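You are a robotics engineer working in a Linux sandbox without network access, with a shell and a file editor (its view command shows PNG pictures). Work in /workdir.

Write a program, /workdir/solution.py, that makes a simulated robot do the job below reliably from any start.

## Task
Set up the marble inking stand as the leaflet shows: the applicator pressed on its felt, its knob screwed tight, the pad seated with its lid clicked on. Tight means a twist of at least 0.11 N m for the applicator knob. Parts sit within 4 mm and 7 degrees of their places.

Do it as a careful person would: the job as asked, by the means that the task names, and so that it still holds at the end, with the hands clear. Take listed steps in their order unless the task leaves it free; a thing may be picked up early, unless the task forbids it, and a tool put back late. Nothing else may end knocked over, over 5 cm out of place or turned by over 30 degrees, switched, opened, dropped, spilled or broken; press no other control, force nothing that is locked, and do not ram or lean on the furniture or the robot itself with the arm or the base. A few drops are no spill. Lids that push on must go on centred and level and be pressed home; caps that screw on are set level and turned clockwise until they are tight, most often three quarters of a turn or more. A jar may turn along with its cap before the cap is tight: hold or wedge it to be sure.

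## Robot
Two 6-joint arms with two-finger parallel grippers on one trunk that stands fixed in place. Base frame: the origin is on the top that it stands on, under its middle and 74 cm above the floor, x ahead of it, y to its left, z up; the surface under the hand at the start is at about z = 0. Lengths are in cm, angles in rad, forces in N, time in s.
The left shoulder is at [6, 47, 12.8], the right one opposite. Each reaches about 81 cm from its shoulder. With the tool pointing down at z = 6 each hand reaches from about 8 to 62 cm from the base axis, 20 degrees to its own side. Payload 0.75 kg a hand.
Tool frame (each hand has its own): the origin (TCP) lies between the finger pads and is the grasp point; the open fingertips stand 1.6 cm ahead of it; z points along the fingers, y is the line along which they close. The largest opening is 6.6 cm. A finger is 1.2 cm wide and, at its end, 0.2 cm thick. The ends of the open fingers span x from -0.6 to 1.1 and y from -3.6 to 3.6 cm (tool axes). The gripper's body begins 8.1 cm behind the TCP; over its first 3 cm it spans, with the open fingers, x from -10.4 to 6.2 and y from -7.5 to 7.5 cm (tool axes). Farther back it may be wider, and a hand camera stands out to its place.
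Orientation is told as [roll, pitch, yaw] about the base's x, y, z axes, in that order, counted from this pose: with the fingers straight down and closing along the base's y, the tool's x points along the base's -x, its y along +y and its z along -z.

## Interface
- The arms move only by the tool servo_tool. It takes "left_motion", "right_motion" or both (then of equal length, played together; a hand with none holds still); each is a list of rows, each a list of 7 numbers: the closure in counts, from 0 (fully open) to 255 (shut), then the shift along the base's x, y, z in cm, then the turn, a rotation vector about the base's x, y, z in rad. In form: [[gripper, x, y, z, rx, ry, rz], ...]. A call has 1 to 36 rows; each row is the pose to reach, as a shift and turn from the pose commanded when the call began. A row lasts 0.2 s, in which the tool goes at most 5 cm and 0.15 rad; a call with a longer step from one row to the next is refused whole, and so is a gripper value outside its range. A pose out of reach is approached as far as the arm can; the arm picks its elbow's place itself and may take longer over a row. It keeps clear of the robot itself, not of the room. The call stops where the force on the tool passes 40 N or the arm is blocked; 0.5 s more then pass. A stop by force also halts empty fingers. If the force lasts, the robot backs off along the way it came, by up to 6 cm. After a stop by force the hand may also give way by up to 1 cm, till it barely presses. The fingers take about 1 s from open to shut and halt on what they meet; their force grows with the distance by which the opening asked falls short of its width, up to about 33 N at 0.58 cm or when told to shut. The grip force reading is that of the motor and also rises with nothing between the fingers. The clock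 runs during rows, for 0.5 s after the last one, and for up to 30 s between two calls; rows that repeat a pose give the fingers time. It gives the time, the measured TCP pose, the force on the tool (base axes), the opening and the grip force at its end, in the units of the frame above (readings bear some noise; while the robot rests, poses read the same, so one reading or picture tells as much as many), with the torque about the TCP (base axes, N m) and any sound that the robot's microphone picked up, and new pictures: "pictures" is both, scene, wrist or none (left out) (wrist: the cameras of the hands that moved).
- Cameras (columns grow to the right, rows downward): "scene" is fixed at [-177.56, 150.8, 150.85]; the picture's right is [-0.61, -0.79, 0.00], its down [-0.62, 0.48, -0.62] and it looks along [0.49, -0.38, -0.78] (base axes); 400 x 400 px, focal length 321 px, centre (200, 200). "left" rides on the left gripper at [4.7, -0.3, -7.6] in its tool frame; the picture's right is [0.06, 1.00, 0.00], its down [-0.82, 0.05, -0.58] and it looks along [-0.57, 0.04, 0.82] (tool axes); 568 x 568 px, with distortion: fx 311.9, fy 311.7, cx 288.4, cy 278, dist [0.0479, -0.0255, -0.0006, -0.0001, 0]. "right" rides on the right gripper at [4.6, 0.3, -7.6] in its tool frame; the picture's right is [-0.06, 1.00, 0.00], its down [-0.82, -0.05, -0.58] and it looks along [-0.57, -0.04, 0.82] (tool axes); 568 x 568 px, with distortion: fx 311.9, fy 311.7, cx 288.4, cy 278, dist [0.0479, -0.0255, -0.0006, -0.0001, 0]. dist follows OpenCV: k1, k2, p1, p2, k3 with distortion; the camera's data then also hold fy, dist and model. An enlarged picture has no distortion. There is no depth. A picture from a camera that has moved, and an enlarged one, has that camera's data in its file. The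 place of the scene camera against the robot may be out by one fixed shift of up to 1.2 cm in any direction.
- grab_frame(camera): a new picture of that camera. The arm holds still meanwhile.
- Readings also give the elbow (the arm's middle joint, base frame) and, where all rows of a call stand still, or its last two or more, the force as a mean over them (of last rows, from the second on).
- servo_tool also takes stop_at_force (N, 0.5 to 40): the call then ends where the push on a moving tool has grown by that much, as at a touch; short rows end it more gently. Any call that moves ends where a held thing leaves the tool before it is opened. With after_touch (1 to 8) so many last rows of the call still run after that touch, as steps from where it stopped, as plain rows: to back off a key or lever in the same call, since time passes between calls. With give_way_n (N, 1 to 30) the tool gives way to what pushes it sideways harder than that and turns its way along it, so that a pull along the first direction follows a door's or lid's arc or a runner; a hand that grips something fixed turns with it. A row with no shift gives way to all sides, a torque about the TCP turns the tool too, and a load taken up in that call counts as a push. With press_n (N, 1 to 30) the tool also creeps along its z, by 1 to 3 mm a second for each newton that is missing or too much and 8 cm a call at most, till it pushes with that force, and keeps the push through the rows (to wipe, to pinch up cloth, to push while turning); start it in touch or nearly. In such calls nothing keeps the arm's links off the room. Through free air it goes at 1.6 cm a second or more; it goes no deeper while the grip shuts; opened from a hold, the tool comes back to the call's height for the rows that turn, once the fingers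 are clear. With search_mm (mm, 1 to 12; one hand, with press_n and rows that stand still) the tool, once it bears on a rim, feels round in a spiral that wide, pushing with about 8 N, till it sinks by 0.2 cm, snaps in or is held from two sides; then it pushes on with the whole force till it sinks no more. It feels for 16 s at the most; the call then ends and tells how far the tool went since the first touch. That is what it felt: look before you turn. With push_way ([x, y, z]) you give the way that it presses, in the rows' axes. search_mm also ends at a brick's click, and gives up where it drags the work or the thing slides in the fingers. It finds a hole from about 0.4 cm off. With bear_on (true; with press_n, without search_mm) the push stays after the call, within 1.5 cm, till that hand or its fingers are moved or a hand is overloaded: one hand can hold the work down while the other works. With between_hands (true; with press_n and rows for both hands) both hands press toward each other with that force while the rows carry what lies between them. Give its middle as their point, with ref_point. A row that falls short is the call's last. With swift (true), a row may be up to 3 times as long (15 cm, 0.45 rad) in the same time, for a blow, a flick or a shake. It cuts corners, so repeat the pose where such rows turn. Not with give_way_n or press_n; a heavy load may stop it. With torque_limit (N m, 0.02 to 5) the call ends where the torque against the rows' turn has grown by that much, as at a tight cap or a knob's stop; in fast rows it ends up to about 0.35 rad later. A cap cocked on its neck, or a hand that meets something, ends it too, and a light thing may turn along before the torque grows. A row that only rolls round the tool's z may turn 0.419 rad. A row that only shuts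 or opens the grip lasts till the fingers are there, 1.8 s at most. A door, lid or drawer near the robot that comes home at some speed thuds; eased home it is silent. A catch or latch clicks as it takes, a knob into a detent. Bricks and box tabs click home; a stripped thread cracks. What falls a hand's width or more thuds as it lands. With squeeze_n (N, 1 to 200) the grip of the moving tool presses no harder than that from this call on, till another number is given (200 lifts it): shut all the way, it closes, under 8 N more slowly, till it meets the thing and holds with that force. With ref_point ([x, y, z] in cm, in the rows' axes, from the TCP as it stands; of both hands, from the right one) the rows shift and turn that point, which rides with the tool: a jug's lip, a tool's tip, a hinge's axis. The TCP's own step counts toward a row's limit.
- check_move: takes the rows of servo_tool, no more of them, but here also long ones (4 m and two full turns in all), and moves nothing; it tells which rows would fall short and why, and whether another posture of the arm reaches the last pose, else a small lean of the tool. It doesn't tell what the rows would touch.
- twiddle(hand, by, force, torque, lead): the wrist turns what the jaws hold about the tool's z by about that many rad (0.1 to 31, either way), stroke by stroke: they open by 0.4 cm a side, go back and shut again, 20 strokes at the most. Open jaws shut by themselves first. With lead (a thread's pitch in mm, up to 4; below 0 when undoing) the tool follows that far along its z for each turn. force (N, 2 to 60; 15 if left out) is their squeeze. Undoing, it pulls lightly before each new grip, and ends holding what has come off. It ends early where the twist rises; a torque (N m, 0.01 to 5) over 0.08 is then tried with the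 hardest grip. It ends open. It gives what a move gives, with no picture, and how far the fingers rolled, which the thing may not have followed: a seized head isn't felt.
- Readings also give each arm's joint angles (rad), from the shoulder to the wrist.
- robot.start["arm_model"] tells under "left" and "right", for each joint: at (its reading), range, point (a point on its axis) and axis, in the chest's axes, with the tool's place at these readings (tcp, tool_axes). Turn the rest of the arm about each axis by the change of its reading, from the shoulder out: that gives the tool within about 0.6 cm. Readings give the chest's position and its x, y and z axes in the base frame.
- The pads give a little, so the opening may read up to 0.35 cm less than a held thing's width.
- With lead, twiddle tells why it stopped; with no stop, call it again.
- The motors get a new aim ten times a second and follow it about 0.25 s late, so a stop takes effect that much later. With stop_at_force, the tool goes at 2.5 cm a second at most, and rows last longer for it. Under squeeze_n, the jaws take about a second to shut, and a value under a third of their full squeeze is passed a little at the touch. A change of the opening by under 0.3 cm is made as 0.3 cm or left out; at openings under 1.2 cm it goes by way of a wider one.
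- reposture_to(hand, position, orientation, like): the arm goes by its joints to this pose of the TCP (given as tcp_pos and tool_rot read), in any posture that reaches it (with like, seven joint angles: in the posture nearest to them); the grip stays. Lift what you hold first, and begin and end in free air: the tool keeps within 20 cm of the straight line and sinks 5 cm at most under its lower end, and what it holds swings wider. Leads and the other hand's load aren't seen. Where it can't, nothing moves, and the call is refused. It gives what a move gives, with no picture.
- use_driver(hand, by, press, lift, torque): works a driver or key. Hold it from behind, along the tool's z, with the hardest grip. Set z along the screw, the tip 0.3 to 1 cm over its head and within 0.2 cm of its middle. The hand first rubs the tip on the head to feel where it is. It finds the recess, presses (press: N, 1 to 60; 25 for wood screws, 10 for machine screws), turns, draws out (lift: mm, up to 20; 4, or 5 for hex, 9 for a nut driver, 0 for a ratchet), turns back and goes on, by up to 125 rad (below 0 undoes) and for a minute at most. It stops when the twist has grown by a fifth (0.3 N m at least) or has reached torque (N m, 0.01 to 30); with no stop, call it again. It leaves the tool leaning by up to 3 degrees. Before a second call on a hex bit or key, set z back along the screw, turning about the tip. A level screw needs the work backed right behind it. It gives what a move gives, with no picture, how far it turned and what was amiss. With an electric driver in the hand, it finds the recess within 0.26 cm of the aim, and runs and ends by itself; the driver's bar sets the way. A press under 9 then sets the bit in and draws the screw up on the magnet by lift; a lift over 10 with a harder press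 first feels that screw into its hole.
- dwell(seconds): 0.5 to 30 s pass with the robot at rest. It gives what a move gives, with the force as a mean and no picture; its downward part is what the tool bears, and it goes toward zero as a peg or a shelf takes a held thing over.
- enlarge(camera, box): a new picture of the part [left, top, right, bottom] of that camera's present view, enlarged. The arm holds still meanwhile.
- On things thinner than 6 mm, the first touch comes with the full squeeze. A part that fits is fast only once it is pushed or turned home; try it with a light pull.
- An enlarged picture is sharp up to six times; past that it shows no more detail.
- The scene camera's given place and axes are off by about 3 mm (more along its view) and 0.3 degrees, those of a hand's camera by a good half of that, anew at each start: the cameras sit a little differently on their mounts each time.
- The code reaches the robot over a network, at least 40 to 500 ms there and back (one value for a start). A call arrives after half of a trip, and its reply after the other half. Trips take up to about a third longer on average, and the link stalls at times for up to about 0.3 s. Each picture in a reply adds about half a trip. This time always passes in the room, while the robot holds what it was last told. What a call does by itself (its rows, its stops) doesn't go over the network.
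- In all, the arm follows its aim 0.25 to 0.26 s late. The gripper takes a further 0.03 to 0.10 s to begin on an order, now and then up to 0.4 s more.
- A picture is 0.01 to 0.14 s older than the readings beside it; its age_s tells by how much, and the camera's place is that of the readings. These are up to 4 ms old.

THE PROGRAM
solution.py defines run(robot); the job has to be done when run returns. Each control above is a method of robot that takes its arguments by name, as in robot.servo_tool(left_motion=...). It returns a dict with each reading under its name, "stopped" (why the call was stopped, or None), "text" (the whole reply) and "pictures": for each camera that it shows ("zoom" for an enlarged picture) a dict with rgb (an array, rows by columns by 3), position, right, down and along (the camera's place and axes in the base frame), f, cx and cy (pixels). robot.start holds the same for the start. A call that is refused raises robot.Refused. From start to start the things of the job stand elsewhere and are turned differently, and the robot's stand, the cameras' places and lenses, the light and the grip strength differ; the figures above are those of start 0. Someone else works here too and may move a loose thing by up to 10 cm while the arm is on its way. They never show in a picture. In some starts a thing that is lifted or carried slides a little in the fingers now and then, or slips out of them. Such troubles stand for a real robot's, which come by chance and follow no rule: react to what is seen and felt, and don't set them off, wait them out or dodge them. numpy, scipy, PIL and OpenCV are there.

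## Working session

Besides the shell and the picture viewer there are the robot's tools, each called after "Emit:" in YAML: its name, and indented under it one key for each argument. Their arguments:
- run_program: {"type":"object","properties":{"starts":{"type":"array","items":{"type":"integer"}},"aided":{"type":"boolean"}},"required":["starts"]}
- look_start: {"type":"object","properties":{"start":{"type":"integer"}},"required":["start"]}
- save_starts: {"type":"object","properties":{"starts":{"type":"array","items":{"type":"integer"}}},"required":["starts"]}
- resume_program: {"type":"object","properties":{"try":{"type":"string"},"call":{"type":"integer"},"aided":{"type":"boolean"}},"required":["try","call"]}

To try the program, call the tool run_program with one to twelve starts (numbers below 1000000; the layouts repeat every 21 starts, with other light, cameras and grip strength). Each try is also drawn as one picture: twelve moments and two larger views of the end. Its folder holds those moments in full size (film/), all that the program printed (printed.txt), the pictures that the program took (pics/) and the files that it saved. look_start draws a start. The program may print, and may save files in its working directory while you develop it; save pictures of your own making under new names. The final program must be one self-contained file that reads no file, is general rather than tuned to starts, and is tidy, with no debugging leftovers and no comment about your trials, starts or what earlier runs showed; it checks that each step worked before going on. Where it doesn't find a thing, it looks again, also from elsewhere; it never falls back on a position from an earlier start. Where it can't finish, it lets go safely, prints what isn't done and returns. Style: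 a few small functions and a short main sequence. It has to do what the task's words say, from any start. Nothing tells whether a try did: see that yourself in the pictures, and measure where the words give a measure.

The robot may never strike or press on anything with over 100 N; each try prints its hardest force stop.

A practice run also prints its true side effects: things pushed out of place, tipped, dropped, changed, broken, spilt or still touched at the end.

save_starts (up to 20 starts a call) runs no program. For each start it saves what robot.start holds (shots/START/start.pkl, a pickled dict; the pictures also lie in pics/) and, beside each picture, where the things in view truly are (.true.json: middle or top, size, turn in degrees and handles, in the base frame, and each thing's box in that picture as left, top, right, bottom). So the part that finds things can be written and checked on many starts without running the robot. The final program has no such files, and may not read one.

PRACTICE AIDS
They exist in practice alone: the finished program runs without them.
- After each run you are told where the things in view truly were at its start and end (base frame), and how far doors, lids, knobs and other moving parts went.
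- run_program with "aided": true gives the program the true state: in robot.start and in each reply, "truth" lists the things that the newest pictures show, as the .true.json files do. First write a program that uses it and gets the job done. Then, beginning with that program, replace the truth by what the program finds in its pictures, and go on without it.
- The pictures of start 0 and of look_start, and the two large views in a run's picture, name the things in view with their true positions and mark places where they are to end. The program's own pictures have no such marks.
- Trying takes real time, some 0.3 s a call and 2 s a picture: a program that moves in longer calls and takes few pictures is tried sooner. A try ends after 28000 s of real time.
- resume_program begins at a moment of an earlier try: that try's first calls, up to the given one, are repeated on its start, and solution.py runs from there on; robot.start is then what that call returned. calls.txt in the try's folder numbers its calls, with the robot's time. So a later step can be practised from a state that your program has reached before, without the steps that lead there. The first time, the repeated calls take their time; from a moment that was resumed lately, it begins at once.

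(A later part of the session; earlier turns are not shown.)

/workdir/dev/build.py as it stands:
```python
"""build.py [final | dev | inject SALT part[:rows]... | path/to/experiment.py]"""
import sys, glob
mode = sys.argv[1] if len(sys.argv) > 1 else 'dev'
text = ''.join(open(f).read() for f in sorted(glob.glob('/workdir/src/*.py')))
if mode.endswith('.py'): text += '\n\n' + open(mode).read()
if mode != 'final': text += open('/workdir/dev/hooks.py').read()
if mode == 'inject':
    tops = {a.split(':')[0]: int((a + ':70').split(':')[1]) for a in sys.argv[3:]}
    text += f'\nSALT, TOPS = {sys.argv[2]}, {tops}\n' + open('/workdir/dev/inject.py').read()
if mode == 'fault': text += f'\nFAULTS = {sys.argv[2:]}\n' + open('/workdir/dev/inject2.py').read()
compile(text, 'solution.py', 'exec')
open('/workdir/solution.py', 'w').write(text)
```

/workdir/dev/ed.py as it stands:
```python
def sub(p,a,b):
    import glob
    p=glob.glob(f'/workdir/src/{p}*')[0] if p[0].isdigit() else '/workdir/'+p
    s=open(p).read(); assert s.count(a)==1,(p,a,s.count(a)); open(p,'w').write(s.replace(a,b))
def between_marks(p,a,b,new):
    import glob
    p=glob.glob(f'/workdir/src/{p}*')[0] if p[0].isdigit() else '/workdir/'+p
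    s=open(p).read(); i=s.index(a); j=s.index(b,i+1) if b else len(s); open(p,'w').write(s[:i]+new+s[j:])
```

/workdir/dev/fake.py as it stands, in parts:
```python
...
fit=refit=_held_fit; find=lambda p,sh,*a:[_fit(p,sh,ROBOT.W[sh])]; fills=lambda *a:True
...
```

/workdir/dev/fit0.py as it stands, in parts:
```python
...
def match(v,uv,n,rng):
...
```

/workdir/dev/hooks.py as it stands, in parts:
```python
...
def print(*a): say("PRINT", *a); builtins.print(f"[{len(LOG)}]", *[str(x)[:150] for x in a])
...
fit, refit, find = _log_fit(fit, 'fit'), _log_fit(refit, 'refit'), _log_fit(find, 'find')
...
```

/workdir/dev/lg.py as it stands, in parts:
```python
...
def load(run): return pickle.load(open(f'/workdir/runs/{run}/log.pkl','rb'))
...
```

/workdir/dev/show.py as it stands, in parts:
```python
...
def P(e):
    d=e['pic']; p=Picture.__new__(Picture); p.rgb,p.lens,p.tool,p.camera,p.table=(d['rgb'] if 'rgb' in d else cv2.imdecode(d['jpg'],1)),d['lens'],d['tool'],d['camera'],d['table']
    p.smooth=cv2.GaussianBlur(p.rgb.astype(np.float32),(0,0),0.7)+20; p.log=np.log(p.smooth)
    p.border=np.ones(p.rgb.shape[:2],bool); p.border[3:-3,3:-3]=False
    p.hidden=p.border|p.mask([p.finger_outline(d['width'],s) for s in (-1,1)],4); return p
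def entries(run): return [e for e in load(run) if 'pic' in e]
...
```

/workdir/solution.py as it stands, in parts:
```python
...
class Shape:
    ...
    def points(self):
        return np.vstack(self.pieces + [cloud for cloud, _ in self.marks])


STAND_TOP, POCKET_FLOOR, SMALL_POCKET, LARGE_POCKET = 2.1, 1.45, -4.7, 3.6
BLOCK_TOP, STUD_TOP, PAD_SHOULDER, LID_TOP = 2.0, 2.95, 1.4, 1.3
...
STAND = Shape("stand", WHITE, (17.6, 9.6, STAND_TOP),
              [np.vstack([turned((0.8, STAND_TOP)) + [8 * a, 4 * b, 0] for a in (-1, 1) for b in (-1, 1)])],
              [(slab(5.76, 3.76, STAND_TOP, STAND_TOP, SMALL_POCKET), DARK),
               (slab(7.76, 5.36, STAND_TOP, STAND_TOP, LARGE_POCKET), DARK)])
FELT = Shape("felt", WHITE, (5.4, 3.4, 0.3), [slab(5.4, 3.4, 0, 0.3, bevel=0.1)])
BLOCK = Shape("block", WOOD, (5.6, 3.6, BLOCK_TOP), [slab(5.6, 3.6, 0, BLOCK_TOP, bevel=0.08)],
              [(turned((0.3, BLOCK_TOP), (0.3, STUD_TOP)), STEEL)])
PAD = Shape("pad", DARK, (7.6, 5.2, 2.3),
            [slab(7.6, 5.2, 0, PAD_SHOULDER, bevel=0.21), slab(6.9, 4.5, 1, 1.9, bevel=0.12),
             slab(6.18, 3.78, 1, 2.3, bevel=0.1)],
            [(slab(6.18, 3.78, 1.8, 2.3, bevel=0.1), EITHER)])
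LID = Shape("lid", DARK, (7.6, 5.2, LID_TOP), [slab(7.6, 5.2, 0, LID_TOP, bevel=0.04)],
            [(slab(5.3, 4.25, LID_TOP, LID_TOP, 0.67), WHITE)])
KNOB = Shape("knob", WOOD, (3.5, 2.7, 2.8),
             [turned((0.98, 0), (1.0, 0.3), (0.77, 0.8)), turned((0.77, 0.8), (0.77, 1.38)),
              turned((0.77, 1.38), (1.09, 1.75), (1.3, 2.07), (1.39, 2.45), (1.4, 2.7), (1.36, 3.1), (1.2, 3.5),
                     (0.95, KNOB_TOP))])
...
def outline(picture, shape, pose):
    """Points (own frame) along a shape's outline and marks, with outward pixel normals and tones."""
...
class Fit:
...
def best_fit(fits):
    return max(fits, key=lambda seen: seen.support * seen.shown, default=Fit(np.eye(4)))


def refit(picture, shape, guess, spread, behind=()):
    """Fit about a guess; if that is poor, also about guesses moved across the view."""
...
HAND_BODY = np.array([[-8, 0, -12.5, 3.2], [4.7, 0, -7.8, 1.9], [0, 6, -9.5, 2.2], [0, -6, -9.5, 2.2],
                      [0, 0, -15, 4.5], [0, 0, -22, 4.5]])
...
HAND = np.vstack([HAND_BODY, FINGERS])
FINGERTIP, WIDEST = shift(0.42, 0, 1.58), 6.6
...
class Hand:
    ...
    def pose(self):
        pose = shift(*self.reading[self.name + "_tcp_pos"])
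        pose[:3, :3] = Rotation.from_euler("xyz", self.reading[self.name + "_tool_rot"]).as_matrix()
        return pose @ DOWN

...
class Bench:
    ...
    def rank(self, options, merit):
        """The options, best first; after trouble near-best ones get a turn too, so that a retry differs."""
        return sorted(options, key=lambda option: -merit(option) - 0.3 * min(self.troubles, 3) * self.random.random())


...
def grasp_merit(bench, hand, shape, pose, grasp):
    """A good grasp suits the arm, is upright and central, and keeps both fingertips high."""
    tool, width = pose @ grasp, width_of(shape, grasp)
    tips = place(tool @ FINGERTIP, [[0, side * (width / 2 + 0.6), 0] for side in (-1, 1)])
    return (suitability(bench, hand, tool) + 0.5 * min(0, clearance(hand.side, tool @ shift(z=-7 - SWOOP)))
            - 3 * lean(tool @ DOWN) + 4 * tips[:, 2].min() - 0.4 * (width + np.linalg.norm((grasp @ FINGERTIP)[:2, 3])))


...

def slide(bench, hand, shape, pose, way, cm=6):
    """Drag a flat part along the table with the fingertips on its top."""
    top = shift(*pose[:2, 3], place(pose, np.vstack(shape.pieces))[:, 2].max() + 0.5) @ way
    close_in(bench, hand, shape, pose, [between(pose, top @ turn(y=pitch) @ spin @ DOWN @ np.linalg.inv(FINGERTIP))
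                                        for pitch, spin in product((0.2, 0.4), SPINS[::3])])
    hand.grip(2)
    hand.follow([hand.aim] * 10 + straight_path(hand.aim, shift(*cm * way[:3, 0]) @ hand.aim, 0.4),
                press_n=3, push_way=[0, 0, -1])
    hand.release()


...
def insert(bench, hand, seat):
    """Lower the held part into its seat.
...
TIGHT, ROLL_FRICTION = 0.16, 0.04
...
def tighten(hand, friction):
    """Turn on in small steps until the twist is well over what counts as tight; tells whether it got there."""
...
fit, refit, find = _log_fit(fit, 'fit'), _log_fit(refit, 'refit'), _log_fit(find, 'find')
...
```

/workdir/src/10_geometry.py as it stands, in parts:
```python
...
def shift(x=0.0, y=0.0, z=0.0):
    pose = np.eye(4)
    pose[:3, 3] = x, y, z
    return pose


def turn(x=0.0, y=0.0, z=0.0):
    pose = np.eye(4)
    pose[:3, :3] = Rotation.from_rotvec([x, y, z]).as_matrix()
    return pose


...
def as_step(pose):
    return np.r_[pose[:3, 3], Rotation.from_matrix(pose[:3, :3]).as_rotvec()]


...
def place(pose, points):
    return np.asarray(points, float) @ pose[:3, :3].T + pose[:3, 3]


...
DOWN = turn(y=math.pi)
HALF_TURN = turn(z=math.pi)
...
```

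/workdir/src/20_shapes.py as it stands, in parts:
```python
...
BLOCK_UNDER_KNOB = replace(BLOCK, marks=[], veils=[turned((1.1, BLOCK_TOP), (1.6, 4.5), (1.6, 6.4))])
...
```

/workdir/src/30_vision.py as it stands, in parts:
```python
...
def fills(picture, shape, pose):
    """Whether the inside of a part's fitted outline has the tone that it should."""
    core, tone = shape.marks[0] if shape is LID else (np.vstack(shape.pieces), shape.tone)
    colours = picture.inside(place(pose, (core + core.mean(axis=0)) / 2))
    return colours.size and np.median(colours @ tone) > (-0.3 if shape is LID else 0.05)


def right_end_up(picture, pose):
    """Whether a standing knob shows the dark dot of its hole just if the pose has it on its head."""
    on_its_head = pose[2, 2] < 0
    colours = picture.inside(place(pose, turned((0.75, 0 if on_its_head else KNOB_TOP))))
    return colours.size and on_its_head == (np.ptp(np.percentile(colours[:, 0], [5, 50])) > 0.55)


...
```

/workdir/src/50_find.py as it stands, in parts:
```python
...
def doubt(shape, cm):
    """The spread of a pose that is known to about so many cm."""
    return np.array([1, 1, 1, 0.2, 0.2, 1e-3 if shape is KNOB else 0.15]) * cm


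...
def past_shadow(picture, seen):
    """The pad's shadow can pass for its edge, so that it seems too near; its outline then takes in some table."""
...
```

Emit:
run_program:
  starts: [562,563,564,565,567,568,569,570,571,572,573,574]
  aided: true

```text
start 562: the program ran to its end; ended at 870 s after 332 calls; force stops 0; side effects: none; picture: runs/092_start562/film.png
truly, at the start (base frame, cm): marble inking stand middle [22.3, -1.0, 1.1], turned 42.0 degrees; applicator block middle [12.4, 13.9, 2.0], turned 121.0 degrees; small solvent pad middle [2.4, -28.2, 1.2], turned -9.0 degrees; solvent pad lid middle [27.0, -19.0, 1.5], turned 28.0 degrees; craft foil roll middle [68.0, -53.0, 7.5], turned 90.0 degrees; applicator parts board middle [10.5, 25.9, 0.8], turned -96.0 degrees; solvent pad board middle [18.4, -23.9, 0.4], turned -96.0 degrees; inking leaflet middle [48.4, -4.6, 13.3], turned -79.0 degrees
truly, at the end (base frame, cm): marble inking stand middle [22.3, -1.0, 1.1], turned 42.0 degrees; applicator block middle [18.8, -4.1, 3.2], turned -140.0 degrees; applicator knob middle [18.8, -4.1, 5.7], turned 23.0 degrees; solvent pad lid middle [24.9, 1.4, 3.5], turned 42.0 degrees; applicator parts board middle [10.5, 25.9, 0.8], turned -96.0 degrees; solvent pad board middle [18.4, -23.9, 0.4], turned -96.0 degrees
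[332] The inking stand is set up.

start 563: the program ran to its end; ended at 737 s after 331 calls; force stops 0; side effects: none; picture: runs/092_start563/film.png
truly, at the start (base frame, cm): marble inking stand middle [18.3, -0.7, 1.1], turned -120.0 degrees; applicator block middle [4.2, 13.2, 1.5], turned -72.0 degrees; small solvent pad middle [3.9, -19.1, 1.7], turned 17.0 degrees; craft foil roll middle [68.0, -53.0, 7.5], turned 90.0 degrees; applicator parts board middle [15.0, 26.5, 0.8], turned -90.0 degrees; solvent pad board middle [14.4, -23.6, 0.4], turned -97.0 degrees; blank tag carton middle [67.0, 48.0, 3.0], turned -98.0 degrees
truly, at the end (base frame, cm): marble inking stand middle [18.3, -0.8, 1.1], turned -120.0 degrees; white blending felt middle [20.5, 3.2, 1.6], turned -122.0 degrees; applicator block middle [20.6, 3.3, 3.2], turned 58.0 degrees; small solvent pad middle [16.4, -3.9, 2.6], turned -120.0 degrees; applicator knob middle [20.6, 3.3, 5.7], turned -150.0 degrees; solvent pad lid middle [16.4, -3.9, 3.5], turned -120.0 degrees; solvent pad board middle [14.4, -23.6, 0.4], turned -97.0 degrees; applicator parts board middle [15.0, 26.5, 0.8], turned -90.0 degrees
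[331] The inking stand is set up.

start 564: the program ran to its end; ended at 1051 s after 455 calls; force stops 0; side effects: none; picture: runs/092_start564/film.png
truly, at the start (base frame, cm): marble inking stand middle [18.8, 0.0, 1.1], turned 41.0 degrees; applicator block middle [1.5, 26.0, 1.5], turned 71.0 degrees; solvent pad lid middle [28.1, -15.6, 0.7], turned 131.0 degrees; craft foil roll middle [68.0, -53.0, 7.5], turned 90.0 degrees; applicator parts board middle [18.7, 26.4, 0.8], turned -92.0 degrees; solvent pad board middle [17.8, -24.8, 0.4], turned -62.0 degrees; inking leaflet middle [47.2, 2.2, 13.3], turned -92.0 degrees
truly, at the end (base frame, cm): marble inking stand middle [18.7, 0.4, 1.1], turned 42.0 degrees; white blending felt middle [15.1, -2.7, 1.6], turned 40.0 degrees; applicator block middle [15.2, -2.8, 3.2], turned -140.0 degrees; small solvent pad middle [21.3, 2.8, 2.6], turned 42.0 degrees; applicator knob middle [15.2, -2.8, 5.7], turned -51.0 degrees; solvent pad lid middle [21.3, 2.8, 3.5], turned -138.0 degrees; solvent pad board middle [17.8, -24.8, 0.4], turned -62.0 degrees; applicator parts board middle [18.7, 26.4, 0.8], turned -92.0 degrees
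[301] pad: the right arm was stopped: stopped in row 12 (right hand): the held thing left the tool; the commanded pose is now the measured one
[327] pad: the pad does not sit in its place
[346] pad: the fingers missed
[455] The inking stand is set up.

start 565: the program ran to its end; ended at 730 s after 318 calls; force stops 0; side effects: none; picture: runs/092_start565/film.png
truly, at the start (base frame, cm): marble inking stand middle [21.8, 2.6, 1.1], turned -115.0 degrees; small solvent pad middle [27.2, -13.6, 1.2], turned -119.0 degrees; craft foil roll middle [68.0, -53.0, 7.5], turned 90.0 degrees; solvent pad board middle [15.2, -24.9, 0.4], turned -120.0 degrees; applicator parts board middle [13.5, 25.6, 0.8], turned -89.0 degrees; inking leaflet middle [47.0, 10.5, 13.3], turned -95.0 degrees
truly, at the end (base frame, cm): marble inking stand middle [21.8, 2.6, 1.1], turned -115.0 degrees; applicator block middle [23.7, 6.8, 3.2], turned 64.0 degrees; small solvent pad middle [20.3, -0.6, 2.6], turned -115.0 degrees; applicator knob middle [23.7, 6.8, 5.7], turned -31.0 degrees; solvent pad lid middle [20.3, -0.6, 3.5], turned -115.0 degrees; solvent pad board middle [15.2, -24.9, 0.4], turned -120.0 degrees; applicator parts board middle [13.6, 25.6, 0.8], turned -89.0 degrees
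[318] The inking stand is set up.

start 567: the program ran to its end; ended at 725 s after 330 calls; force stops 0; side effects: none; picture: runs/092_start567/film.png
truly, at the start (base frame, cm): marble inking stand middle [20.6, 0.4, 1.1], turned 18.0 degrees; white blending felt middle [17.0, 18.8, 1.8], turned -76.0 degrees; applicator block middle [27.2, 25.8, 2.3], turned -1.0 degrees; small solvent pad middle [26.5, -38.2, 1.2], turned 126.0 degrees; applicator knob middle [19.6, 34.4, 2.2], turned 159.0 degrees; solvent pad lid middle [1.1, -17.6, 0.7], turned -177.0 degrees; applicator parts board middle [20.0, 24.1, 0.8], turned -76.0 degrees; craft foil roll middle [68.0, -53.0, 7.5], turned 90.0 degrees; inking leaflet middle [48.8, 6.3, 13.3], turned -76.0 degrees; solvent pad board middle [17.3, -23.3, 0.4], turned -76.0 degrees; blank tag carton middle [67.0, 48.0, 3.0], turned -98.0 degrees
truly, at the end (base frame, cm): marble inking stand middle [20.6, 0.3, 1.1], turned 18.0 degrees; white blending felt middle [16.2, -1.1, 1.6], turned 16.0 degrees; applicator block middle [16.1, -1.1, 3.2], turned 16.0 degrees; applicator knob middle [16.1, -1.1, 5.7], turned -24.0 degrees; solvent pad lid middle [24.0, 1.4, 3.5], turned -162.0 degrees; solvent pad board middle [17.3, -23.3, 0.4], turned -76.0 degrees; applicator parts board middle [20.0, 24.1, 0.8], turned -76.0 degrees
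[330] The inking stand is set up.

start 568: the program ran to its end; ended at 684 s after 327 calls; force stops 0; side effects: none; picture: runs/092_start568/film.png
truly, at the start (base frame, cm): marble inking stand middle [21.2, 0.2, 1.1], turned -90.0 degrees; applicator block middle [2.0, 23.7, 1.5], turned -114.0 degrees; solvent pad lid middle [21.4, -22.0, 1.5], turned -151.0 degrees; craft foil roll middle [68.0, -53.0, 7.5], turned 90.0 degrees; applicator parts board middle [17.5, 21.0, 0.8], turned -89.0 degrees; solvent pad board middle [13.4, -27.0, 0.4], turned -98.0 degrees
truly, at the end (base frame, cm): marble inking stand middle [21.2, 0.1, 1.1], turned -90.0 degrees; applicator block middle [21.2, 4.8, 3.2], turned -92.0 degrees; applicator knob middle [21.2, 4.8, 5.7], turned -136.0 degrees; solvent pad lid middle [21.3, -3.5, 3.5], turned -90.0 degrees; solvent pad board middle [13.4, -27.0, 0.4], turned -98.0 degrees; applicator parts board middle [17.5, 21.0, 0.8], turned -89.0 degrees
[327] The inking stand is set up.

start 569: the program ran to its end; ended at 773 s after 377 calls; force stops 0; side effects: none; picture: runs/092_start569/film.png
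truly, at the start (base frame, cm): marble inking stand middle [20.0, -4.2, 1.1], turned -148.0 degrees; applicator block middle [25.6, 15.3, 2.1], turned 161.0 degrees; solvent pad lid middle [19.3, -19.3, 1.5], turned -29.0 degrees; inking leaflet middle [48.9, -6.0, 13.3], turned -110.0 degrees; solvent pad board middle [15.6, -25.9, 0.4], turned -94.0 degrees; applicator parts board middle [15.9, 25.7, 0.8], turned -86.0 degrees; blank tag carton middle [67.0, 48.0, 3.0], turned -98.0 degrees
truly, at the end (base frame, cm): marble inking stand middle [20.0, -4.1, 1.1], turned -148.0 degrees; white blending felt middle [23.9, -1.4, 1.6], turned -149.0 degrees; applicator block middle [24.0, -1.7, 3.2], turned 31.0 degrees; small solvent pad middle [16.9, -6.0, 2.6], turned -149.0 degrees; applicator knob middle [24.0, -1.7, 5.7], turned -130.0 degrees; solvent pad lid middle [16.9, -6.0, 3.5], turned 31.0 degrees; applicator parts board middle [15.9, 25.7, 0.8], turned -86.0 degrees; solvent pad board middle [15.6, -25.9, 0.4], turned -94.0 degrees
[332] lid: the right arm was stopped: stopped in row 6 (right hand): the held thing left the tool; the commanded pose is now the measured one
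[377] The inking stand is set up.

start 570: the program ran to its end; ended at 755 s after 327 calls; force stops 0; side effects: none; picture: runs/092_start570/film.png
truly, at the start (base frame, cm): marble inking stand middle [20.2, -1.3, 1.1], turned -129.0 degrees; applicator block middle [28.4, 22.3, 2.0], turned 107.0 degrees; small solvent pad middle [12.3, -17.7, 2.0], turned -74.0 degrees; solvent pad lid middle [22.8, -31.9, 1.5], turned 122.0 degrees; craft foil roll middle [68.0, -53.0, 7.5], turned 90.0 degrees; applicator parts board middle [16.6, 26.9, 0.8], turned -73.0 degrees; solvent pad board middle [15.7, -27.6, 0.4], turned -116.0 degrees; inking leaflet middle [46.9, -7.8, 13.3], turned -103.0 degrees
truly, at the end (base frame, cm): marble inking stand middle [20.2, -1.3, 1.1], turned -129.0 degrees; applicator block middle [23.1, 2.3, 3.2], turned -131.0 degrees; small solvent pad middle [18.0, -4.2, 2.6], turned -129.0 degrees; applicator knob middle [23.1, 2.4, 5.7], turned -105.0 degrees; solvent pad lid middle [18.0, -4.2, 3.5], turned 51.0 degrees; solvent pad board middle [15.7, -27.6, 0.4], turned -116.0 degrees; applicator parts board middle [16.5, 26.9, 0.8], turned -73.0 degrees
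[327] The inking stand is set up.

start 571: the program ran to its end; ended at 693 s after 296 calls; force stops 0; side effects: none; picture: runs/092_start571/film.png
truly, at the start (base frame, cm): marble inking stand middle [19.7, 0.9, 1.1], turned 19.0 degrees; applicator block middle [20.6, 23.4, 2.3], turned -117.0 degrees; solvent pad lid middle [20.9, -14.5, 1.1], turned -31.0 degrees; inking leaflet middle [47.3, 8.5, 13.3], turned -72.0 degrees; applicator parts board middle [11.8, 23.8, 0.8], turned -70.0 degrees; solvent pad board middle [12.5, -26.7, 0.4], turned -97.0 degrees; blank tag carton middle [67.0, 48.0, 3.0], turned -98.0 degrees
truly, at the end (base frame, cm): marble inking stand middle [19.7, 0.8, 1.1], turned 19.0 degrees; applicator block middle [15.3, -0.7, 3.2], turned -163.0 degrees; applicator knob middle [15.3, -0.7, 5.7], turned -30.0 degrees; solvent pad lid middle [23.2, 2.1, 3.5], turned 19.0 degrees; applicator parts board middle [11.8, 23.8, 0.8], turned -70.0 degrees; solvent pad board middle [12.5, -26.7, 0.4], turned -97.0 degrees
[296] The inking stand is set up.

start 572: the program ran to its end; ended at 739 s after 337 calls; force stops 0; side effects: none; picture: runs/092_start572/film.png
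truly, at the start (base frame, cm): marble inking stand middle [22.1, -2.0, 1.1], turned 158.0 degrees; applicator block middle [22.8, 31.4, 1.9], turned -44.0 degrees; small solvent pad middle [5.4, -14.9, 1.7], turned -62.0 degrees; solvent pad lid middle [21.9, -16.4, 1.4], turned 150.0 degrees; craft foil roll middle [68.0, -53.0, 7.5], turned 90.0 degrees; applicator parts board middle [11.7, 26.6, 0.8], turned -79.0 degrees; inking leaflet middle [48.2, -12.8, 13.3], turned -80.0 degrees; solvent pad board middle [13.5, -24.4, 0.4], turned -110.0 degrees
truly, at the end (base frame, cm): marble inking stand middle [22.1, -1.9, 1.1], turned 158.0 degrees; applicator block middle [26.5, -3.7, 3.2], turned 156.0 degrees; small solvent pad middle [18.8, -0.6, 2.6], turned 158.0 degrees; applicator knob middle [26.5, -3.7, 5.7], turned -79.0 degrees; solvent pad lid middle [18.8, -0.6, 3.5], turned -22.0 degrees; applicator parts board middle [11.7, 26.6, 0.8], turned -79.0 degrees; solvent pad board middle [13.4, -24.4, 0.4], turned -110.0 degrees
[337] The inking stand is set up.

start 573: the program ran to its end; ended at 772 s after 311 calls; force stops 0; side effects: none; picture: runs/092_start573/film.png
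truly, at the start (base frame, cm): marble inking stand middle [22.5, 5.4, 1.1], turned 21.0 degrees; white blending felt middle [8.1, 21.6, 1.8], turned -91.0 degrees; applicator block middle [26.9, 28.5, 1.5], turned 77.0 degrees; small solvent pad middle [7.1, -15.4, 1.7], turned 97.0 degrees; applicator knob middle [11.6, 33.4, 2.2], turned -145.0 degrees; solvent pad lid middle [28.0, -22.1, 1.2], turned 92.0 degrees; inking leaflet middle [49.2, 6.3, 13.3], turned -98.0 degrees; blank tag carton middle [67.0, 48.0, 3.0], turned -98.0 degrees; solvent pad board middle [15.8, -25.1, 0.4], turned -104.0 degrees; applicator parts board middle [12.4, 26.0, 0.8], turned -91.0 degrees
truly, at the end (base frame, cm): marble inking stand middle [22.5, 5.4, 1.1], turned 21.0 degrees; applicator block middle [18.1, 3.7, 3.2], turned 19.0 degrees; applicator knob middle [18.1, 3.7, 5.7], turned -114.0 degrees; solvent pad lid middle [25.9, 6.8, 3.5], turned -159.0 degrees; applicator parts board middle [12.4, 26.0, 0.8], turned -91.0 degrees; solvent pad board middle [15.8, -25.1, 0.4], turned -104.0 degrees
[311] The inking stand is set up.

start 574: the program ran to its end; ended at 454 s after 191 calls; force stops 0; side effects: none; picture: runs/092_start574/film.png
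truly, at the start (base frame, cm): marble inking stand middle [17.5, -3.1, 1.1], turned -19.0 degrees; applicator block middle [26.7, 14.5, 1.5], turned -61.0 degrees; small solvent pad middle [19.1, -16.5, 2.0], turned -138.0 degrees; solvent pad lid middle [28.5, -25.0, 1.4], turned -152.0 degrees; craft foil roll middle [68.0, -53.0, 7.5], turned 90.0 degrees; applicator parts board middle [15.0, 26.5, 0.8], turned -90.0 degrees; solvent pad board middle [18.9, -23.7, 0.4], turned -97.0 degrees; inking leaflet middle [45.7, 0.5, 13.3], turned -86.0 degrees; blank tag carton middle [67.0, 48.0, 3.0], turned -98.0 degrees
truly, at the end (base frame, cm): marble inking stand middle [17.5, -3.2, 1.1], turned -19.0 degrees; white blending felt middle [13.0, -1.8, 1.6], turned -19.0 degrees; applicator block middle [13.0, -1.7, 3.2], turned -20.0 degrees; small solvent pad middle [19.1, -16.5, 2.0], turned -138.0 degrees; applicator knob middle [13.0, -1.7, 6.2], turned -154.0 degrees; solvent pad lid middle [28.5, -25.0, 1.4], turned -152.0 degrees; applicator parts board middle [14.8, 26.8, 0.8], turned -90.0 degrees; solvent pad board middle [18.9, -23.7, 0.4], turned -97.0 degrees; inking leaflet middle [45.7, 0.5, 13.3], turned -86.0 degrees
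KeyboardInterrupt: slow simulator
```

```bash
cd /workdir; awk -F'[][]' '$2>=299 && $2<=420' runs/092_start564/out.txt | grep -v "take pad" | cut -c1-140 | head -44; python3 - <<'E'
import pickle
L=pickle.load(open('runs/092_start574/log.pkl','rb')); t=0
for e in L:
    dt=e.get('t',t)-t; t=e.get('t',t)
    if e['n']>172: print(e['n'],e['call'][:5],round(dt,1),round(e['wall'],1),end=' | ')
E
awk -F'[][]' '$2>=172' runs/092_start574/out.txt | cut -c1-140 | head -14
```

```text
[300]    hold pad [-1.7  0.1 -1.8 -0.1  4.2  0. ] su 0.90/0.92 w 5.09 tips [-3.  -0.1 11.3]
[301]   HEARD None STOP stopped in row 12 (right hand): the held thing left the tool; the commanded pose is now the measured one
[301] PRINT pad: the right arm was stopped: stopped in row 12 (right hand): the held thing left the tool; the commanded pose is now the meas
[309] stand left [18.3 -1.5 -0.1 -0.  -0.   0.7] 0.77/0.96
[309] INSPECT pad True [ 0.  -1.1  4.7] tilt 2.0 su 0.77/1.00 true [0.  1.8 3.  0.  8. ]
[323]   seize pad left lean 6 w 5.09 Fz 4.0 [-4.2 -0.5  9.7]
[327] INSPECT pad False [-1.5  2.   6.1] tilt 9.0 su 0.72/1.00 true [0.  1.8 3.  0.  8. ]
[327] PRINT pad: the pad does not sit in its place
[329] stand left [18.1 -1.4 -0.1 -0.  -0.   0.7] 0.73/0.87
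[329] INSPECT pad False [-0.8  3.4  5.5] tilt 10.7 su 0.81/0.87 true [0.  1.8 3.  0.  8. ]
[331]   locate pad 4 [20.6  1.   2.2] lean 7 su 0.91/1.00 [([21.4, 2.5, 2.9], 8)]
[331]   LOCATED pad (array([20.6,  1. ,  2.2]), 7) ([21.4, 2.5, 2.9], 8)
[346]   seize pad left lean 13 w 4.48 Fz 5.4 None
[346] PRINT pad: the fingers missed
[360] survey {'stand': [19.7, -1.2], 'lid': [27.4, -14.9], 'pad': [-3.8, 42.9], 'block': [15.1, -2.8], 'felt': [14.4, -4.1], 'knob': [15.1, 
[362] stand left [18.2 -1.4 -0.1 -0.  -0.   0.7] 0.78/0.96
[365]   locate pad 4 [ 0.7 46.  -1.5] lean 59 su 0.51/1.00 []
[365]   locate pad 13 [ 1.  45.4 -1. ] lean 59 su 0.51/1.00 []
[365]   locate pad 13 [ 1.  45.4 -1. ] lean 59 su 0.51/1.00 []
[368]   locate pad 4 [20.9  1.1  2.1] lean 2 su 0.73/1.00 [([21.4, 2.6, 2.6], 0)]
[368]   locate pad 13 [17.8 -1.4 -0.2] lean 51 su 0.55/1.00 [([21.4, 2.6, 2.6], 0)]
[368]   locate pad 13 [21.   1.3  1.6] lean 3 su 0.77/1.00 [([21.4, 2.6, 2.6], 0)]
[370]   locate pad 4 [20.8  1.   1.6] lean 3 su 0.80/1.00 [([21.4, 2.6, 2.6], 0)]
[370]   LOCATED pad (array([20.8,  1. ,  1.6]), 3) ([21.4, 2.6, 2.6], 0)
[383]   seize pad left lean 3 w 5.09 Fz 6.4 [-2.6  0.6  7.9]
[385]    hold pad [ 2.3 -0.1 -2.9 -0.4 -1.  -0.1] su 0.76/0.93 w 5.09 tips [-4.7  0.1 10.9]
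[389]    hold pad [-1.1  0.2  1.4 -0.3  1.9  0.3] su 0.81/0.93 w 5.09 tips [-4.  -0.2  9.4]
[391]    line_up [ 1.7  5.8 -1.6 -0.7  0.6 -0.7] st 0.96/0.33 est [-1.7 -5.8 22.4] true [-1.7 -5.3 23.  -1.   1. ] Fz 1.4
[393]    line_up [ 0.3 -1.  -0.2 -0.4  0.  -0.2] st 0.94/0.24 est [-0.3  1.   8.8] true [0.1 1.2 9.  0.  1. ] Fz 2.4
[395]    line_up [ 1.   0.2 -0.4 -0.5  0.1 -0. ] st 0.95/0.32 est [-1.  -0.2  8.6] true [-1.3 -0.3  9.   0.   1. ] Fz 1.6
[397]    line_up [ 0.4 -1.   1.  -0.  -0.1 -0.1] st 0.95/0.29 est [-0.4  1.  10. ] true [ 0.1  1.2 11.   0.   1. ] Fz 1.8
[399]    line_up [0.6 1.1 0.3 0.1 0.5 0. ] st 0.96/0.33 est [-0.6 -1.1  9.3] true [-0.5 -1.  10.   0.   1. ] Fz 1.8
[401]    line_up [ 1.1 -1.2 -0.6 -0.1  0.1 -0.1] st 0.95/0.33 est [-1.1  1.2  8.4] true [-1.4  1.1  9.   0.   1. ] Fz 2.6
[405]    line_up [-2.3 -0.2  0.4  0.1  0.3  0.1] st 0.95/0.24 est [ 2.3  0.2 24.4] true [ 2.2  0.6 25.   0.   2. ] Fz 3.0
[407]    line_up [-0.5  0.2 -0.4 -0.   0.   0.2] st 0.92/0.24 est [ 0.5 -0.2  8.6] true [ 0.1 -0.2  9.   0.   2. ] Fz 2.1
[409]    insert [-0.   1.1  0.5  0.1 -0.   0.1] st 0.91/0.24 est [ 0.  -1.1  0.5] true [-0.5 -1.   1.   0.   2. ] Fz 6.7
[414] INSPECT pad True [1.1 0.  2.5] tilt 3.5 su 0.87/1.00 true [-0.5 -1.   0.   0.   0. ]
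[417]   locate lid 4 [ 28.  -15.4   0.1] lean 1 su 1.00/1.00 [([28.1, -15.6, 0.7], 0)]
[417]   LOCATED lid (array([ 28. , -15.4,   0.1]), 1) ([28.1, -15.6, 0.7], 0)
173 grab_ 0.0 0.8 | 174 servo 4.1 1.8 | 175 grab_ 0.0 0.8 | 176 servo 4.5 2.0 | 177 grab_ 0.0 0.8 | 178 servo 4.2 1.8 | 179 grab_ 0.0 0.8 | 180 servo 2.3 1.0 | 181 servo 3.3 2.1 | 182 grab_ 0.0 0.9 | 183 servo 5.1 2.9 | 184 servo 1.8 0.7 | 185 servo 5.1 1.6 | 186 servo 3.2 1.0 | 187 servo 1.9 0.8 | 188 servo 6.3 16.1 | 189 servo 1.8 29.1 | 190 servo 6.9 129.0 | [173]    line_up [-1.5 -0.9  0.9  0.1  0.4 -0.1] st 1.00/0.24 est [ 0.2 -1.7 27.9] true [ -0.1  -1.4  27.5 -18.    1. ] Fz 2.8
[175]    line_up [ 0.6  0.7 -0.5  0.1  0.4  0. ] st 1.00/0.22 est [-0.4  0.8 11.5] true [ -1.1   1.4  11.5 -18.    1. ] Fz 2.8
[177]    line_up [-1.3 -0.3  0.2  0.2  0.2 -0.1] st 1.00/0.22 est [-0.2 -1.3 12.2] true [ -0.4  -0.5  12.5 -18.    1. ] Fz 2.5
[179]    line_up [ 0.2  0.2  0.8 -0.2 -0.2 -0.2] st 1.00/0.22 est [-0.1  0.3 12.8] true [ -0.8   0.5  12.5 -18.    1. ] Fz 3.5
[182]    work_onto_stud [ 0.9  0.6 -0.4  0.2 -0.5 -0.2] st 1.00/0.21 est [-0.2  1.   6.1] true [ -1.1   1.4   6.5 -18.    0. ] Fz 9.5
[183]    stroke 15 Mz 0.06 Fz 8.2 w 2.65 at [-0.9  2.1 37.8]
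[188]    stroke 23 Mz 0.01 Fz 5.1 w 2.6 at [-0.6  1.5 40.9]
[188]   SLOW servo_tool 29
[189]   SLOW servo_tool 129
[190]   SLOW servo_tool 56
[190] Traceback (most recent call last):
    hand.swoop(tool, hand.stand[:3, 2])
    self.follow(straight_path(self.aim, start, 1.5) + [start] + straight_path(start, pose, 0.6) + [pose])
    goal = self.command(poses[first:first + 36], **options)
```

```bash
cd /workdir && cat > /tmp/f.py <<'E'
import pickle,glob,re
for d in sorted(glob.glob('runs/0*')):
    try: txt=open(d+'/out.txt').read()
    except Exception: continue
    if 'SLOW' not in txt: continue
    L=pickle.load(open(d+'/log.pkl','rb')); t=0; R=[]
    for e in L:
        dt=e.get('t',t)-t; t=e.get('t',t)
        if dt>0.5 and e['wall']>15 and e['wall']/dt>5 and e['n']>1: R.append((e['n'],round(t),round(e['wall']/dt)))
    n=R[0][0] if R else 0
    ev=[l.split(']')[1].split()[0:2] for l in txt.split('\n') if re.match(r'\[(\d+)\]',l) and n-8<=int(re.match(r'\[(\d+)\]',l)[1])<=n and 'SLOW' not in l]
    print(d[5:],R[:1],[r[2] for r in R[1:5]],[' '.join(x)[:14] for x in ev[-2:]])
E
python3 /tmp/f.py | cut -c1-150; ls -d runs/0[3-9]* | wc -l
```

```text
029_start5 [(249, 570, 28)] [37, 39, 34, 33] ['twist 0.004', 'twist 0.102']
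040_start18 [(874, 1962, 62)] [98] []
041_start7 [(382, 732, 19)] [29] ['press [-4.1,']
043_start118 [(234, 562, 43)] [48] ['twist -0.028', 'twist 0.001']
043_start120 [(142, 290, 9)] [12, 12] []
044_start213 [(232, 537, 19)] [27] ['HEARD None', 'stroke 36']
052_start414 [(172, 327, 10)] [16] []
052_start415 [(278, 630, 30)] [41] ['twist -0.047', 'twist 0.098']
052_start418 [(260, 654, 41)] [35] ['stroke 36', 'twist -0.13']
052_start420 [(221, 597, 18)] [27] ['stroke 36', 'stroke 36']
053_start413 [(463, 858, 29)] [41] ['press block', 'ROOM -0.6']
053_start417 [(224, 386, 11)] [18] ['insert [', 'press block']
059_start423 [(269, 588, 40)] [] []
065_start429 [(305, 721, 10)] [] ['[13.8, 5.6,', '[13.7, 5.6,']
065_start431 [(125, 261, 12)] [12] ['press block']
065_start439 [(214, 620, 39)] [33] ['stroke 36', 'twist -0.089']
077_start449 [(214, 566, 19)] [34] ['HEARD None', 'stroke 36']
078_start454 [(212, 547, 24)] [27] ['HEARD None', 'stroke 36']
092_start574 [(189, 444, 16)] [19] ['stroke 15', 'stroke 23']
270
```

```bash
cd /workdir && python3 dev/build.py final && awk 'length>120 {print FILENAME": "FNR": "length": "$0}' src/*.py; python3 -m pyflakes solution.py 2>&1 | head; python3 - <<'E'
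import ast,re
s=open('/workdir/solution.py').read(); t=ast.parse(s)
names=[n.name for n in ast.walk(t) if isinstance(n,(ast.FunctionDef,ast.ClassDef))]+[x.id for n in t.body if isinstance(n,ast.Assign) for tt in n.targets for x in ast.walk(tt) if isinstance(x,ast.Name)]
print('unused',[n for n in names if len(re.findall(r'\b'+n+r'\b',s))<2])
print(sorted([(n.end_lineno-n.lineno+1,n.name) for n in ast.walk(t) if isinstance(n,ast.FunctionDef)])[-6:], len(s.split('\n')))
for f in ast.walk(t):
    if isinstance(f,ast.FunctionDef):
        used={x.id for x in ast.walk(f) if isinstance(x,ast.Name)}
        u=[a.arg for a in f.args.args if a.arg not in used and a.arg!='self']
        if u: print('arg',f.name,u)
print([m.start() for m in re.finditer(r'\n\n\n\n',s)])
E
```

```text
src/30_vision.py: 33: 122:         return np.array([outer, near, far, far + 9 * (inner - far), outer + [side * 900, 900], outer + [side * 900, -20]])
src/40_arm.py: 51: 126:              56 - abs(elbow_y), 58 - (abs(centres[:, 1]) + radii).max(), (centres[:, 2] - radii)[:len(HAND_BODY)].min() - 0.7]
src/40_arm.py: 62: 122:     return (np.linalg.norm(centres - np.clip(centres, points.min(axis=0), points.max(axis=0)), axis=1) - HAND[:, 3]).min()
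src/40_arm.py: 116: 124:                                          *as_step(pose @ np.linalg.inv(self.aim))[3:].round(5).tolist()] for pose in poses]}
src/50_find.py: 44: 121:             allowed &= (abs(place(np.linalg.inv(flat), grid)[..., :2]) > np.array(shape.size[:2]) / 2 + 1.2).any(axis=-1)
src/50_find.py: 88: 125:         guesses = [guess for guess in (pose, found, found @ HALF_TURN) if guess[:3, 0] @ pose[:3, 0] > 0 or not bench.seated]
src/50_find.py: 103: 125:     seen = best_fit([refit(picture, STAND, hand.stand, spread, behind), fit(picture, STAND, hand.stand, spread / 4, behind)])
src/60_handle.py: 21: 121:     BLOCK: Handling(shift(SMALL_POCKET, 0, POCKET_FLOOR + 0.3), 0.8, 0.4, 0.055, 0.25, [(0.8, 0)], press=16, parting=10),
src/60_handle.py: 54: 124:     for grasp in bench.rank(grasps, lambda option: grasp_merit(bench, hand, shape, pose, option) + later_merit(option))[:6]:
src/70_knob.py: 8: 121:               @ shift(z=0.4) @ np.linalg.inv(FINGERTIP) for pitch in (0, 0.25, -0.25, 0.5, -0.5) for flip in (0.5, -0.5)]
python3.13: No module named pyflakes
unused ['run']
[(23, 'screw'), (23, 'spot'), (24, 'close_in'), (25, 'find'), (26, 'turn_knob_up'), (28, 'fit')] 1329
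[1272]
```

```bash
cd /workdir && python3 - <<'E'
import sys; sys.path.insert(0,'dev')
from ed import sub, between_marks
sub('10','import math\nfrom contextlib','''"""Set up the marble inking stand: felt, applicator block and knob in the small pocket, pad and lid in the large one.

Each thing is found by fitting its outline in a hand camera's picture. The arms read their poses only roughly, so
every grip and every placing is steered by pictures taken close by, and every step is checked before the next.
"""
import math
from contextlib''')
sub('30',"""        return np.array([outer, near, far, far + 9 * (inner - far), outer + [side * 900, 900], outer + [side * 900, -20]])""",
"""        beyond = outer + [[side * 900, 900], [side * 900, -20]]
        return np.array([outer, near, far, far + 9 * (inner - far), *beyond])""")
sub('40',"""             56 - abs(elbow_y), 58 - (abs(centres[:, 1]) + radii).max(), (centres[:, 2] - radii)[:len(HAND_BODY)].min() - 0.7]""",
"""             ROOM_SIDE - 2 - abs(elbow_y), ROOM_SIDE - (abs(centres[:, 1]) + radii).max(),
             (centres[:, 2] - radii)[:len(HAND_BODY)].min() - 0.7]""")
sub('40',"""    for x, y, top, radius in [(0, 0, 9, 5), (0, 0, 200, 3), (6, 47 * side, 8.3, 11.7), (6, 47 * side, 24, 5.5)]:
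        sideways, above = np.hypot(centres[:, 0] - x, centres[:, 1] - y) - radius, centres[:, 2] - top""",
"""    for x, y, top, radius in POSTS:
        sideways, above = np.hypot(centres[:, 0] - x, centres[:, 1] - y * side) - radius, centres[:, 2] - top""")
sub('40',"""FINGERTIP, WIDEST = shift(0.42, 0, 1.58), 6.6
CLEAR_HEIGHT, SWOOP, TOUCH = 13.5, 4.5, 5
""","""FINGERTIP, WIDEST = shift(0.42, 0, 1.58), 6.6
BY_TIPS = DOWN @ np.linalg.inv(FINGERTIP)    # the tool pointing down with its fingertips at the origin
CLEAR_HEIGHT, SWOOP, TOUCH = 13.5, 4.5, 5

# Upright cylinders (x, y, top, radius) round the trunk and the left arm's foot, and how far an arm may go sideways.
POSTS = [(0, 0, 9, 5), (0, 0, 200, 3), (6, 47, 8.3, 11.7), (6, 47, 24, 5.5)]
ROOM_SIDE = 58
""")
sub('40',"""    return (np.linalg.norm(centres - np.clip(centres, points.min(axis=0), points.max(axis=0)), axis=1) - HAND[:, 3]).min()""",
"""    nearest = np.clip(centres, points.min(axis=0), points.max(axis=0))
    return (np.linalg.norm(centres - nearest, axis=1) - HAND[:, 3]).min()""")
sub('40',"""        return {self.name + "_motion": [[self.closure, *(pose[:3, 3] - self.aim[:3, 3]).round(4).tolist(),
                                         *as_step(pose @ np.linalg.inv(self.aim))[3:].round(5).tolist()] for pose in poses]}""",
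"""        rows = [[self.closure, *(pose[:3, 3] - self.aim[:3, 3]).round(4).tolist(),
                 *as_step(pose @ np.linalg.inv(self.aim))[3:].round(5).tolist()] for pose in poses]
        return {self.name + "_motion": rows}""")
sub('50',"""            allowed &= (abs(place(np.linalg.inv(flat), grid)[..., :2]) > np.array(shape.size[:2]) / 2 + 1.2).any(axis=-1)""",
"""            own = place(np.linalg.inv(flat), grid)[..., :2]
            allowed &= (abs(own) > np.array(shape.size[:2]) / 2 + 1.2).any(axis=-1)""")
sub('50',"""        guesses = [guess for guess in (pose, found, found @ HALF_TURN) if guess[:3, 0] @ pose[:3, 0] > 0 or not bench.seated]""",
"""        guesses = [guess for guess in (pose, found, found @ HALF_TURN)
                   if guess[:3, 0] @ pose[:3, 0] > 0 or not bench.seated]""")
sub('50',"""    seen = best_fit([refit(picture, STAND, hand.stand, spread, behind), fit(picture, STAND, hand.stand, spread / 4, behind)])""",
"""    seen = best_fit([refit(picture, STAND, hand.stand, spread, behind),
                     fit(picture, STAND, hand.stand, spread / 4, behind)])""")
between_marks('60','HANDLING = {','def flat_grasps','''HANDLING = {
    FELT: Handling(shift(SMALL_POCKET, 0, POCKET_FLOOR),
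                   tips=-0.1, rim=0.65, play=0.08, sunk=0.25, asides=[], squeeze=10),
    BLOCK: Handling(shift(SMALL_POCKET, 0, POCKET_FLOOR + FELT.size[2]),
                    tips=0.8, rim=0.4, play=0.055, sunk=0.25, asides=[(0.8, 0)], press=16, parting=10),
    KNOB: Handling(shift(SMALL_POCKET, 0, POCKET_FLOOR + FELT.size[2] + BLOCK_TOP),
                   tips=1.65, rim=0.3, play=0.06, sunk=0.05, asides=[(0, 5), (0, -5)], press=8, parting=14),
    PAD: Handling(shift(LARGE_POCKET, 0, POCKET_FLOOR),
                  tips=0.85, rim=0.65, play=0.055, sunk=0.25, asides=[(1.0, 0)]),
    LID: Handling(shift(LARGE_POCKET, 0, POCKET_FLOOR + PAD_SHOULDER),
                  tips=0.45, rim=0.65, play=0.06, sunk=0.7, asides=[(1.2, 0)], press=28),
}


''')
sub('60',"""@ turn(y=pitch) @ DOWN
            @ np.linalg.inv(FINGERTIP) for (across, along)""","""@ turn(y=pitch) @ BY_TIPS
            for (across, along)""")
sub('60',"""    for grasp in bench.rank(grasps, lambda option: grasp_merit(bench, hand, shape, pose, option) + later_merit(option))[:6]:""",
"""    ranked = bench.rank(grasps, lambda option: grasp_merit(bench, hand, shape, pose, option) + later_merit(option))
    for grasp in ranked[:6]:""")
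sub('60',"@ spin @ DOWN @ np.linalg.inv(FINGERTIP))","@ spin @ BY_TIPS)")
sub('60',"turn(y=pitch) @ DOWN @ np.linalg.inv(FINGERTIP)\n              for flip","turn(y=pitch) @ BY_TIPS\n              for flip")
sub('60',"def slide(bench, hand, shape, pose, way, cm=6):","def slide(bench, hand, shape, pose, way):")
sub('60',"shift(*cm * way[:3, 0])","shift(*SLIDE * way[:3, 0])")
sub('60',"np.outer((2, 4, 6), spin[:2, 0])","np.outer(np.linspace(SLIDE / 3, SLIDE, 3), spin[:2, 0])")
sub('60',"3 * max(0, abs(way[-1, 0] - 16) - 13)","3 * abs(way[-1, 0] - np.clip(way[-1, 0], *OPEN_GROUND))")
sub('60',"""

@dataclass
class Handling:""","""

SLIDE, OPEN_GROUND = 6, (3, 29)    # how far a hemmed-in part is slid, and the stretch of x in which it should end


@dataclass
class Handling:""")
sub('60','''    """Drop the felt into its pocket, or square it up if it already lies over that."""''',
'''    """Drop the felt into its pocket; if it already lies over that, square it up, and at times take it anew."""''')
sub('70',"""              @ shift(z=0.4) @ np.linalg.inv(FINGERTIP) for pitch in (0, 0.25, -0.25, 0.5, -0.5) for flip in (0.5, -0.5)]""",
"""              @ shift(z=0.4) @ np.linalg.inv(FINGERTIP)
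              for pitch, flip in product((0, 0.25, -0.25, 0.5, -0.5), (0.5, -0.5))]""")
E
python3 - <<'E'
import re,glob
for f in sorted(glob.glob('/workdir/src/*.py')):
    s=open(f).read(); s=s.rstrip('\n')+'\n'
    if not f.endswith('10_geometry.py'): s='\n\n'+s.lstrip('\n')
    open(f,'w').write(s)
E
sed -i 's/def slide(bench, hand, shape, pose, way, cm=6):/def slide(bench, hand, shape, pose, way):/' /dev/null
python3 dev/build.py final && awk 'length>120 {print FILENAME": "FNR": "length}' src/*.py; grep -c "" solution.py; sed -n 1,45p dev/show.py | head -30; timeout 300 python3 dev/fake.py r0-3 2>&1 | tail -4
```

```text
1354
"""show.py RUN [n ...]: montage of logged pictures with the last fit of each shape drawn in"""
import sys; sys.path.insert(0,'/workdir/dev')
from dv import *
SH={s.name:s for s in NAMES.values()}
def P(e):
    d=e['pic']; p=Picture.__new__(Picture); p.rgb,p.lens,p.tool,p.camera,p.table=(d['rgb'] if 'rgb' in d else cv2.imdecode(d['jpg'],1)),d['lens'],d['tool'],d['camera'],d['table']
    p.smooth=cv2.GaussianBlur(p.rgb.astype(np.float32),(0,0),0.7)+20; p.log=np.log(p.smooth)
    p.border=np.ones(p.rgb.shape[:2],bool); p.border[3:-3,3:-3]=False
    p.hidden=p.border|p.mask([p.finger_outline(d['width'],s) for s in (-1,1)],4); return p
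def entries(run): return [e for e in load(run) if 'pic' in e]
def best(e):
    B={}
    for name,g,sp,pose,su,sh,by,*_ in e['fits']:
        if name not in B or su*sh>B[name][1]*B[name][2]: B[name]=(pose,su,sh)
    return B
if __name__=='__main__':
    E=entries(sys.argv[1]); a=sys.argv[2:]
    opt=dict(x.split('=') for x in a if '=' in x); ns=[x for x in a if '=' not in x]
    if not ns: print([(e['n'],''.join(k[0:2] for k in best(e))) for e in E]); sys.exit()
    want=[n for x in ns for n in (range(int(x.split('-')[0]),int(x.split('-')[1])+1) if '-' in x else [int(x)])]
    size=int(opt.get('size',430)); crop=tuple(map(float,opt['crop'].split(','))) if 'crop' in opt else (284,284,284)
    ims=[]
    for e in E:
        if e['n'] not in want: continue
        B=best(e) if 'raw' not in opt else {}
        ims.append(label(overlay(P(e),[(SH[k],v[0]) for k,v in B.items()],crop=crop,size=size),f"{e['n']} "+' '.join(f'{k} {v[1]:.2f}' for k,v in B.items())))
    mont(ims,'/tmp/m.png',int(opt.get('cols',1300//size)))
0 210 2518 st 14 fL0 kL14 kL28 bL9 kL0 pR9 lR0 H 5/7 6/14 5/7 4/7 5/8 {} {} []
1 191 2262 st 14 fL0 kL34 bL9 kR0 pR0 lR0 H 5/7 6/11 5/8 5/7 5/8 {} {} []
2 167 2055 st 9 fL0 kL34 bL0 kL0 pR0 lR0 H 5/7 6/13 5/7 5/7 5/8 {'pad:close_in/travel': 0.2, 'pad:close_in': 0.2} {} []sed: couldn't edit /dev/null: not a regular file
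```

```bash
cd /workdir; cat > /tmp/g.py <<'E'
import sys,traceback,collections,warnings,time
sys.path.insert(0,'/workdir/dev')
from show import *
rng=np.random.default_rng(1); E=entries('092_start564'); err=collections.Counter(); t0=time.time(); n=0
warnings.simplefilter('error')
while time.time()-t0<100:
    e=E[rng.integers(len(E))]; p=P(e); shape=[STAND,FELT,BLOCK,PAD,LID,KNOB,BLOCK_UNDER_KNOB][rng.integers(7)]
    sc=rng.choice([3,8,25]); g=shift(*(p.tool[:3,3]+rng.normal(0,sc,3)))@turn(*rng.normal(0,rng.choice([0.1,1.5]),3)); n+=1
    try:
        k=rng.random()
        if k<0.93:
            s=fit(p,shape,g,doubt(shape,0.5),[(KNOB,g@shift(z=2))]); fills(p,shape,s.pose); right_end_up(p,s.pose); past_shadow(p,s)
        else: find(p,shape,g[:3,3],4)
    except Exception as x:
        tb=traceback.extract_tb(x.__traceback__); err[type(x).__name__,str(x)[:50],[f.name for f in tb if 'site-packages' not in f.filename][-1]]+=1
print(n); [print(k,v) for k,v in err.items()]
E
python3 /tmp/g.py
```

```text
1454
('RuntimeWarning', 'Mean of empty slice.', 'fit') 3
```

```bash
cd /workdir && python3 - <<'E'
import sys; sys.path.insert(0,'dev')
from ed import sub
sub('30',"""        points, normals, tones = outline(picture, shape, pose)
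""","""        points, normals, tones = outline(picture, shape, pose)
        if not len(points):
            return Fit(guess)
""")
E
python3 /tmp/g.py; python3 dev/build.py final; sed -n 1,20p solution.py; grep -nE "truth|open\(|start [0-9]|run [0-9]|TODO|debug" solution.py
```

```text
1449
"""Set up the marble inking stand: felt, applicator block and knob in the small pocket, pad and lid in the large one.

Each thing is found by fitting its outline in a hand camera's picture. The arms read their poses only roughly, so
every grip and every placing is steered by pictures taken close by, and every step is checked before the next.
"""
import math
from contextlib import suppress
from dataclasses import dataclass, field, replace
from itertools import groupby, product

import cv2
import numpy as np
from scipy.ndimage import gaussian_filter, maximum_filter1d
from scipy.spatial.distance import cdist
from scipy.spatial.transform import Rotation

UP = np.array([0.0, 0.0, 1.0])


# ---------------------------------------------------------------- poses (4 x 4, cm and rad)
```

```bash
cd /workdir && python3 - <<'E'
import sys; sys.path.insert(0,'dev')
from ed import sub
sub('70',"counts as tight; tells whether it got there.","counts as tight; gives the twist reached.")
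sub('70',"    return twist > 0.85 * TIGHT\n","    return twist\n")
sub('70',"""        if (hand.reading["stopped"] or hand.twist - friction > 0.08) and tighten(hand, friction):
            return
""","""        twist = tighten(hand, friction) if hand.reading["stopped"] or hand.twist - friction > 0.08 else 0
        if twist > 0.85 * TIGHT:
            print(f"knob: tightened to {twist:.2f} N m")
            return
""")
E
python3 dev/build.py final; timeout 300 python3 dev/fake.py r0-2 2>&1 | tail -3 | cut -c1-150; python3 dev/build.py final; cp solution.py old/final_v1.py; md5sum solution.py
```

```text
0 210 2518 st 14 fL0 kL14 kL28 bL9 kL0 pR9 lR0 H 5/7 6/14 5/7 4/7 5/8 {} {} ['knob: tightened to 0.21 N m']
1 191 2262 st 14 fL0 kL34 bL9 kR0 pR0 lR0 H 5/7 6/11 5/8 5/7 5/8 {} {} ['knob: tightened to 0.21 N m']
3d6092123f40b1f41ff8e0a69dcda512  solution.py
```

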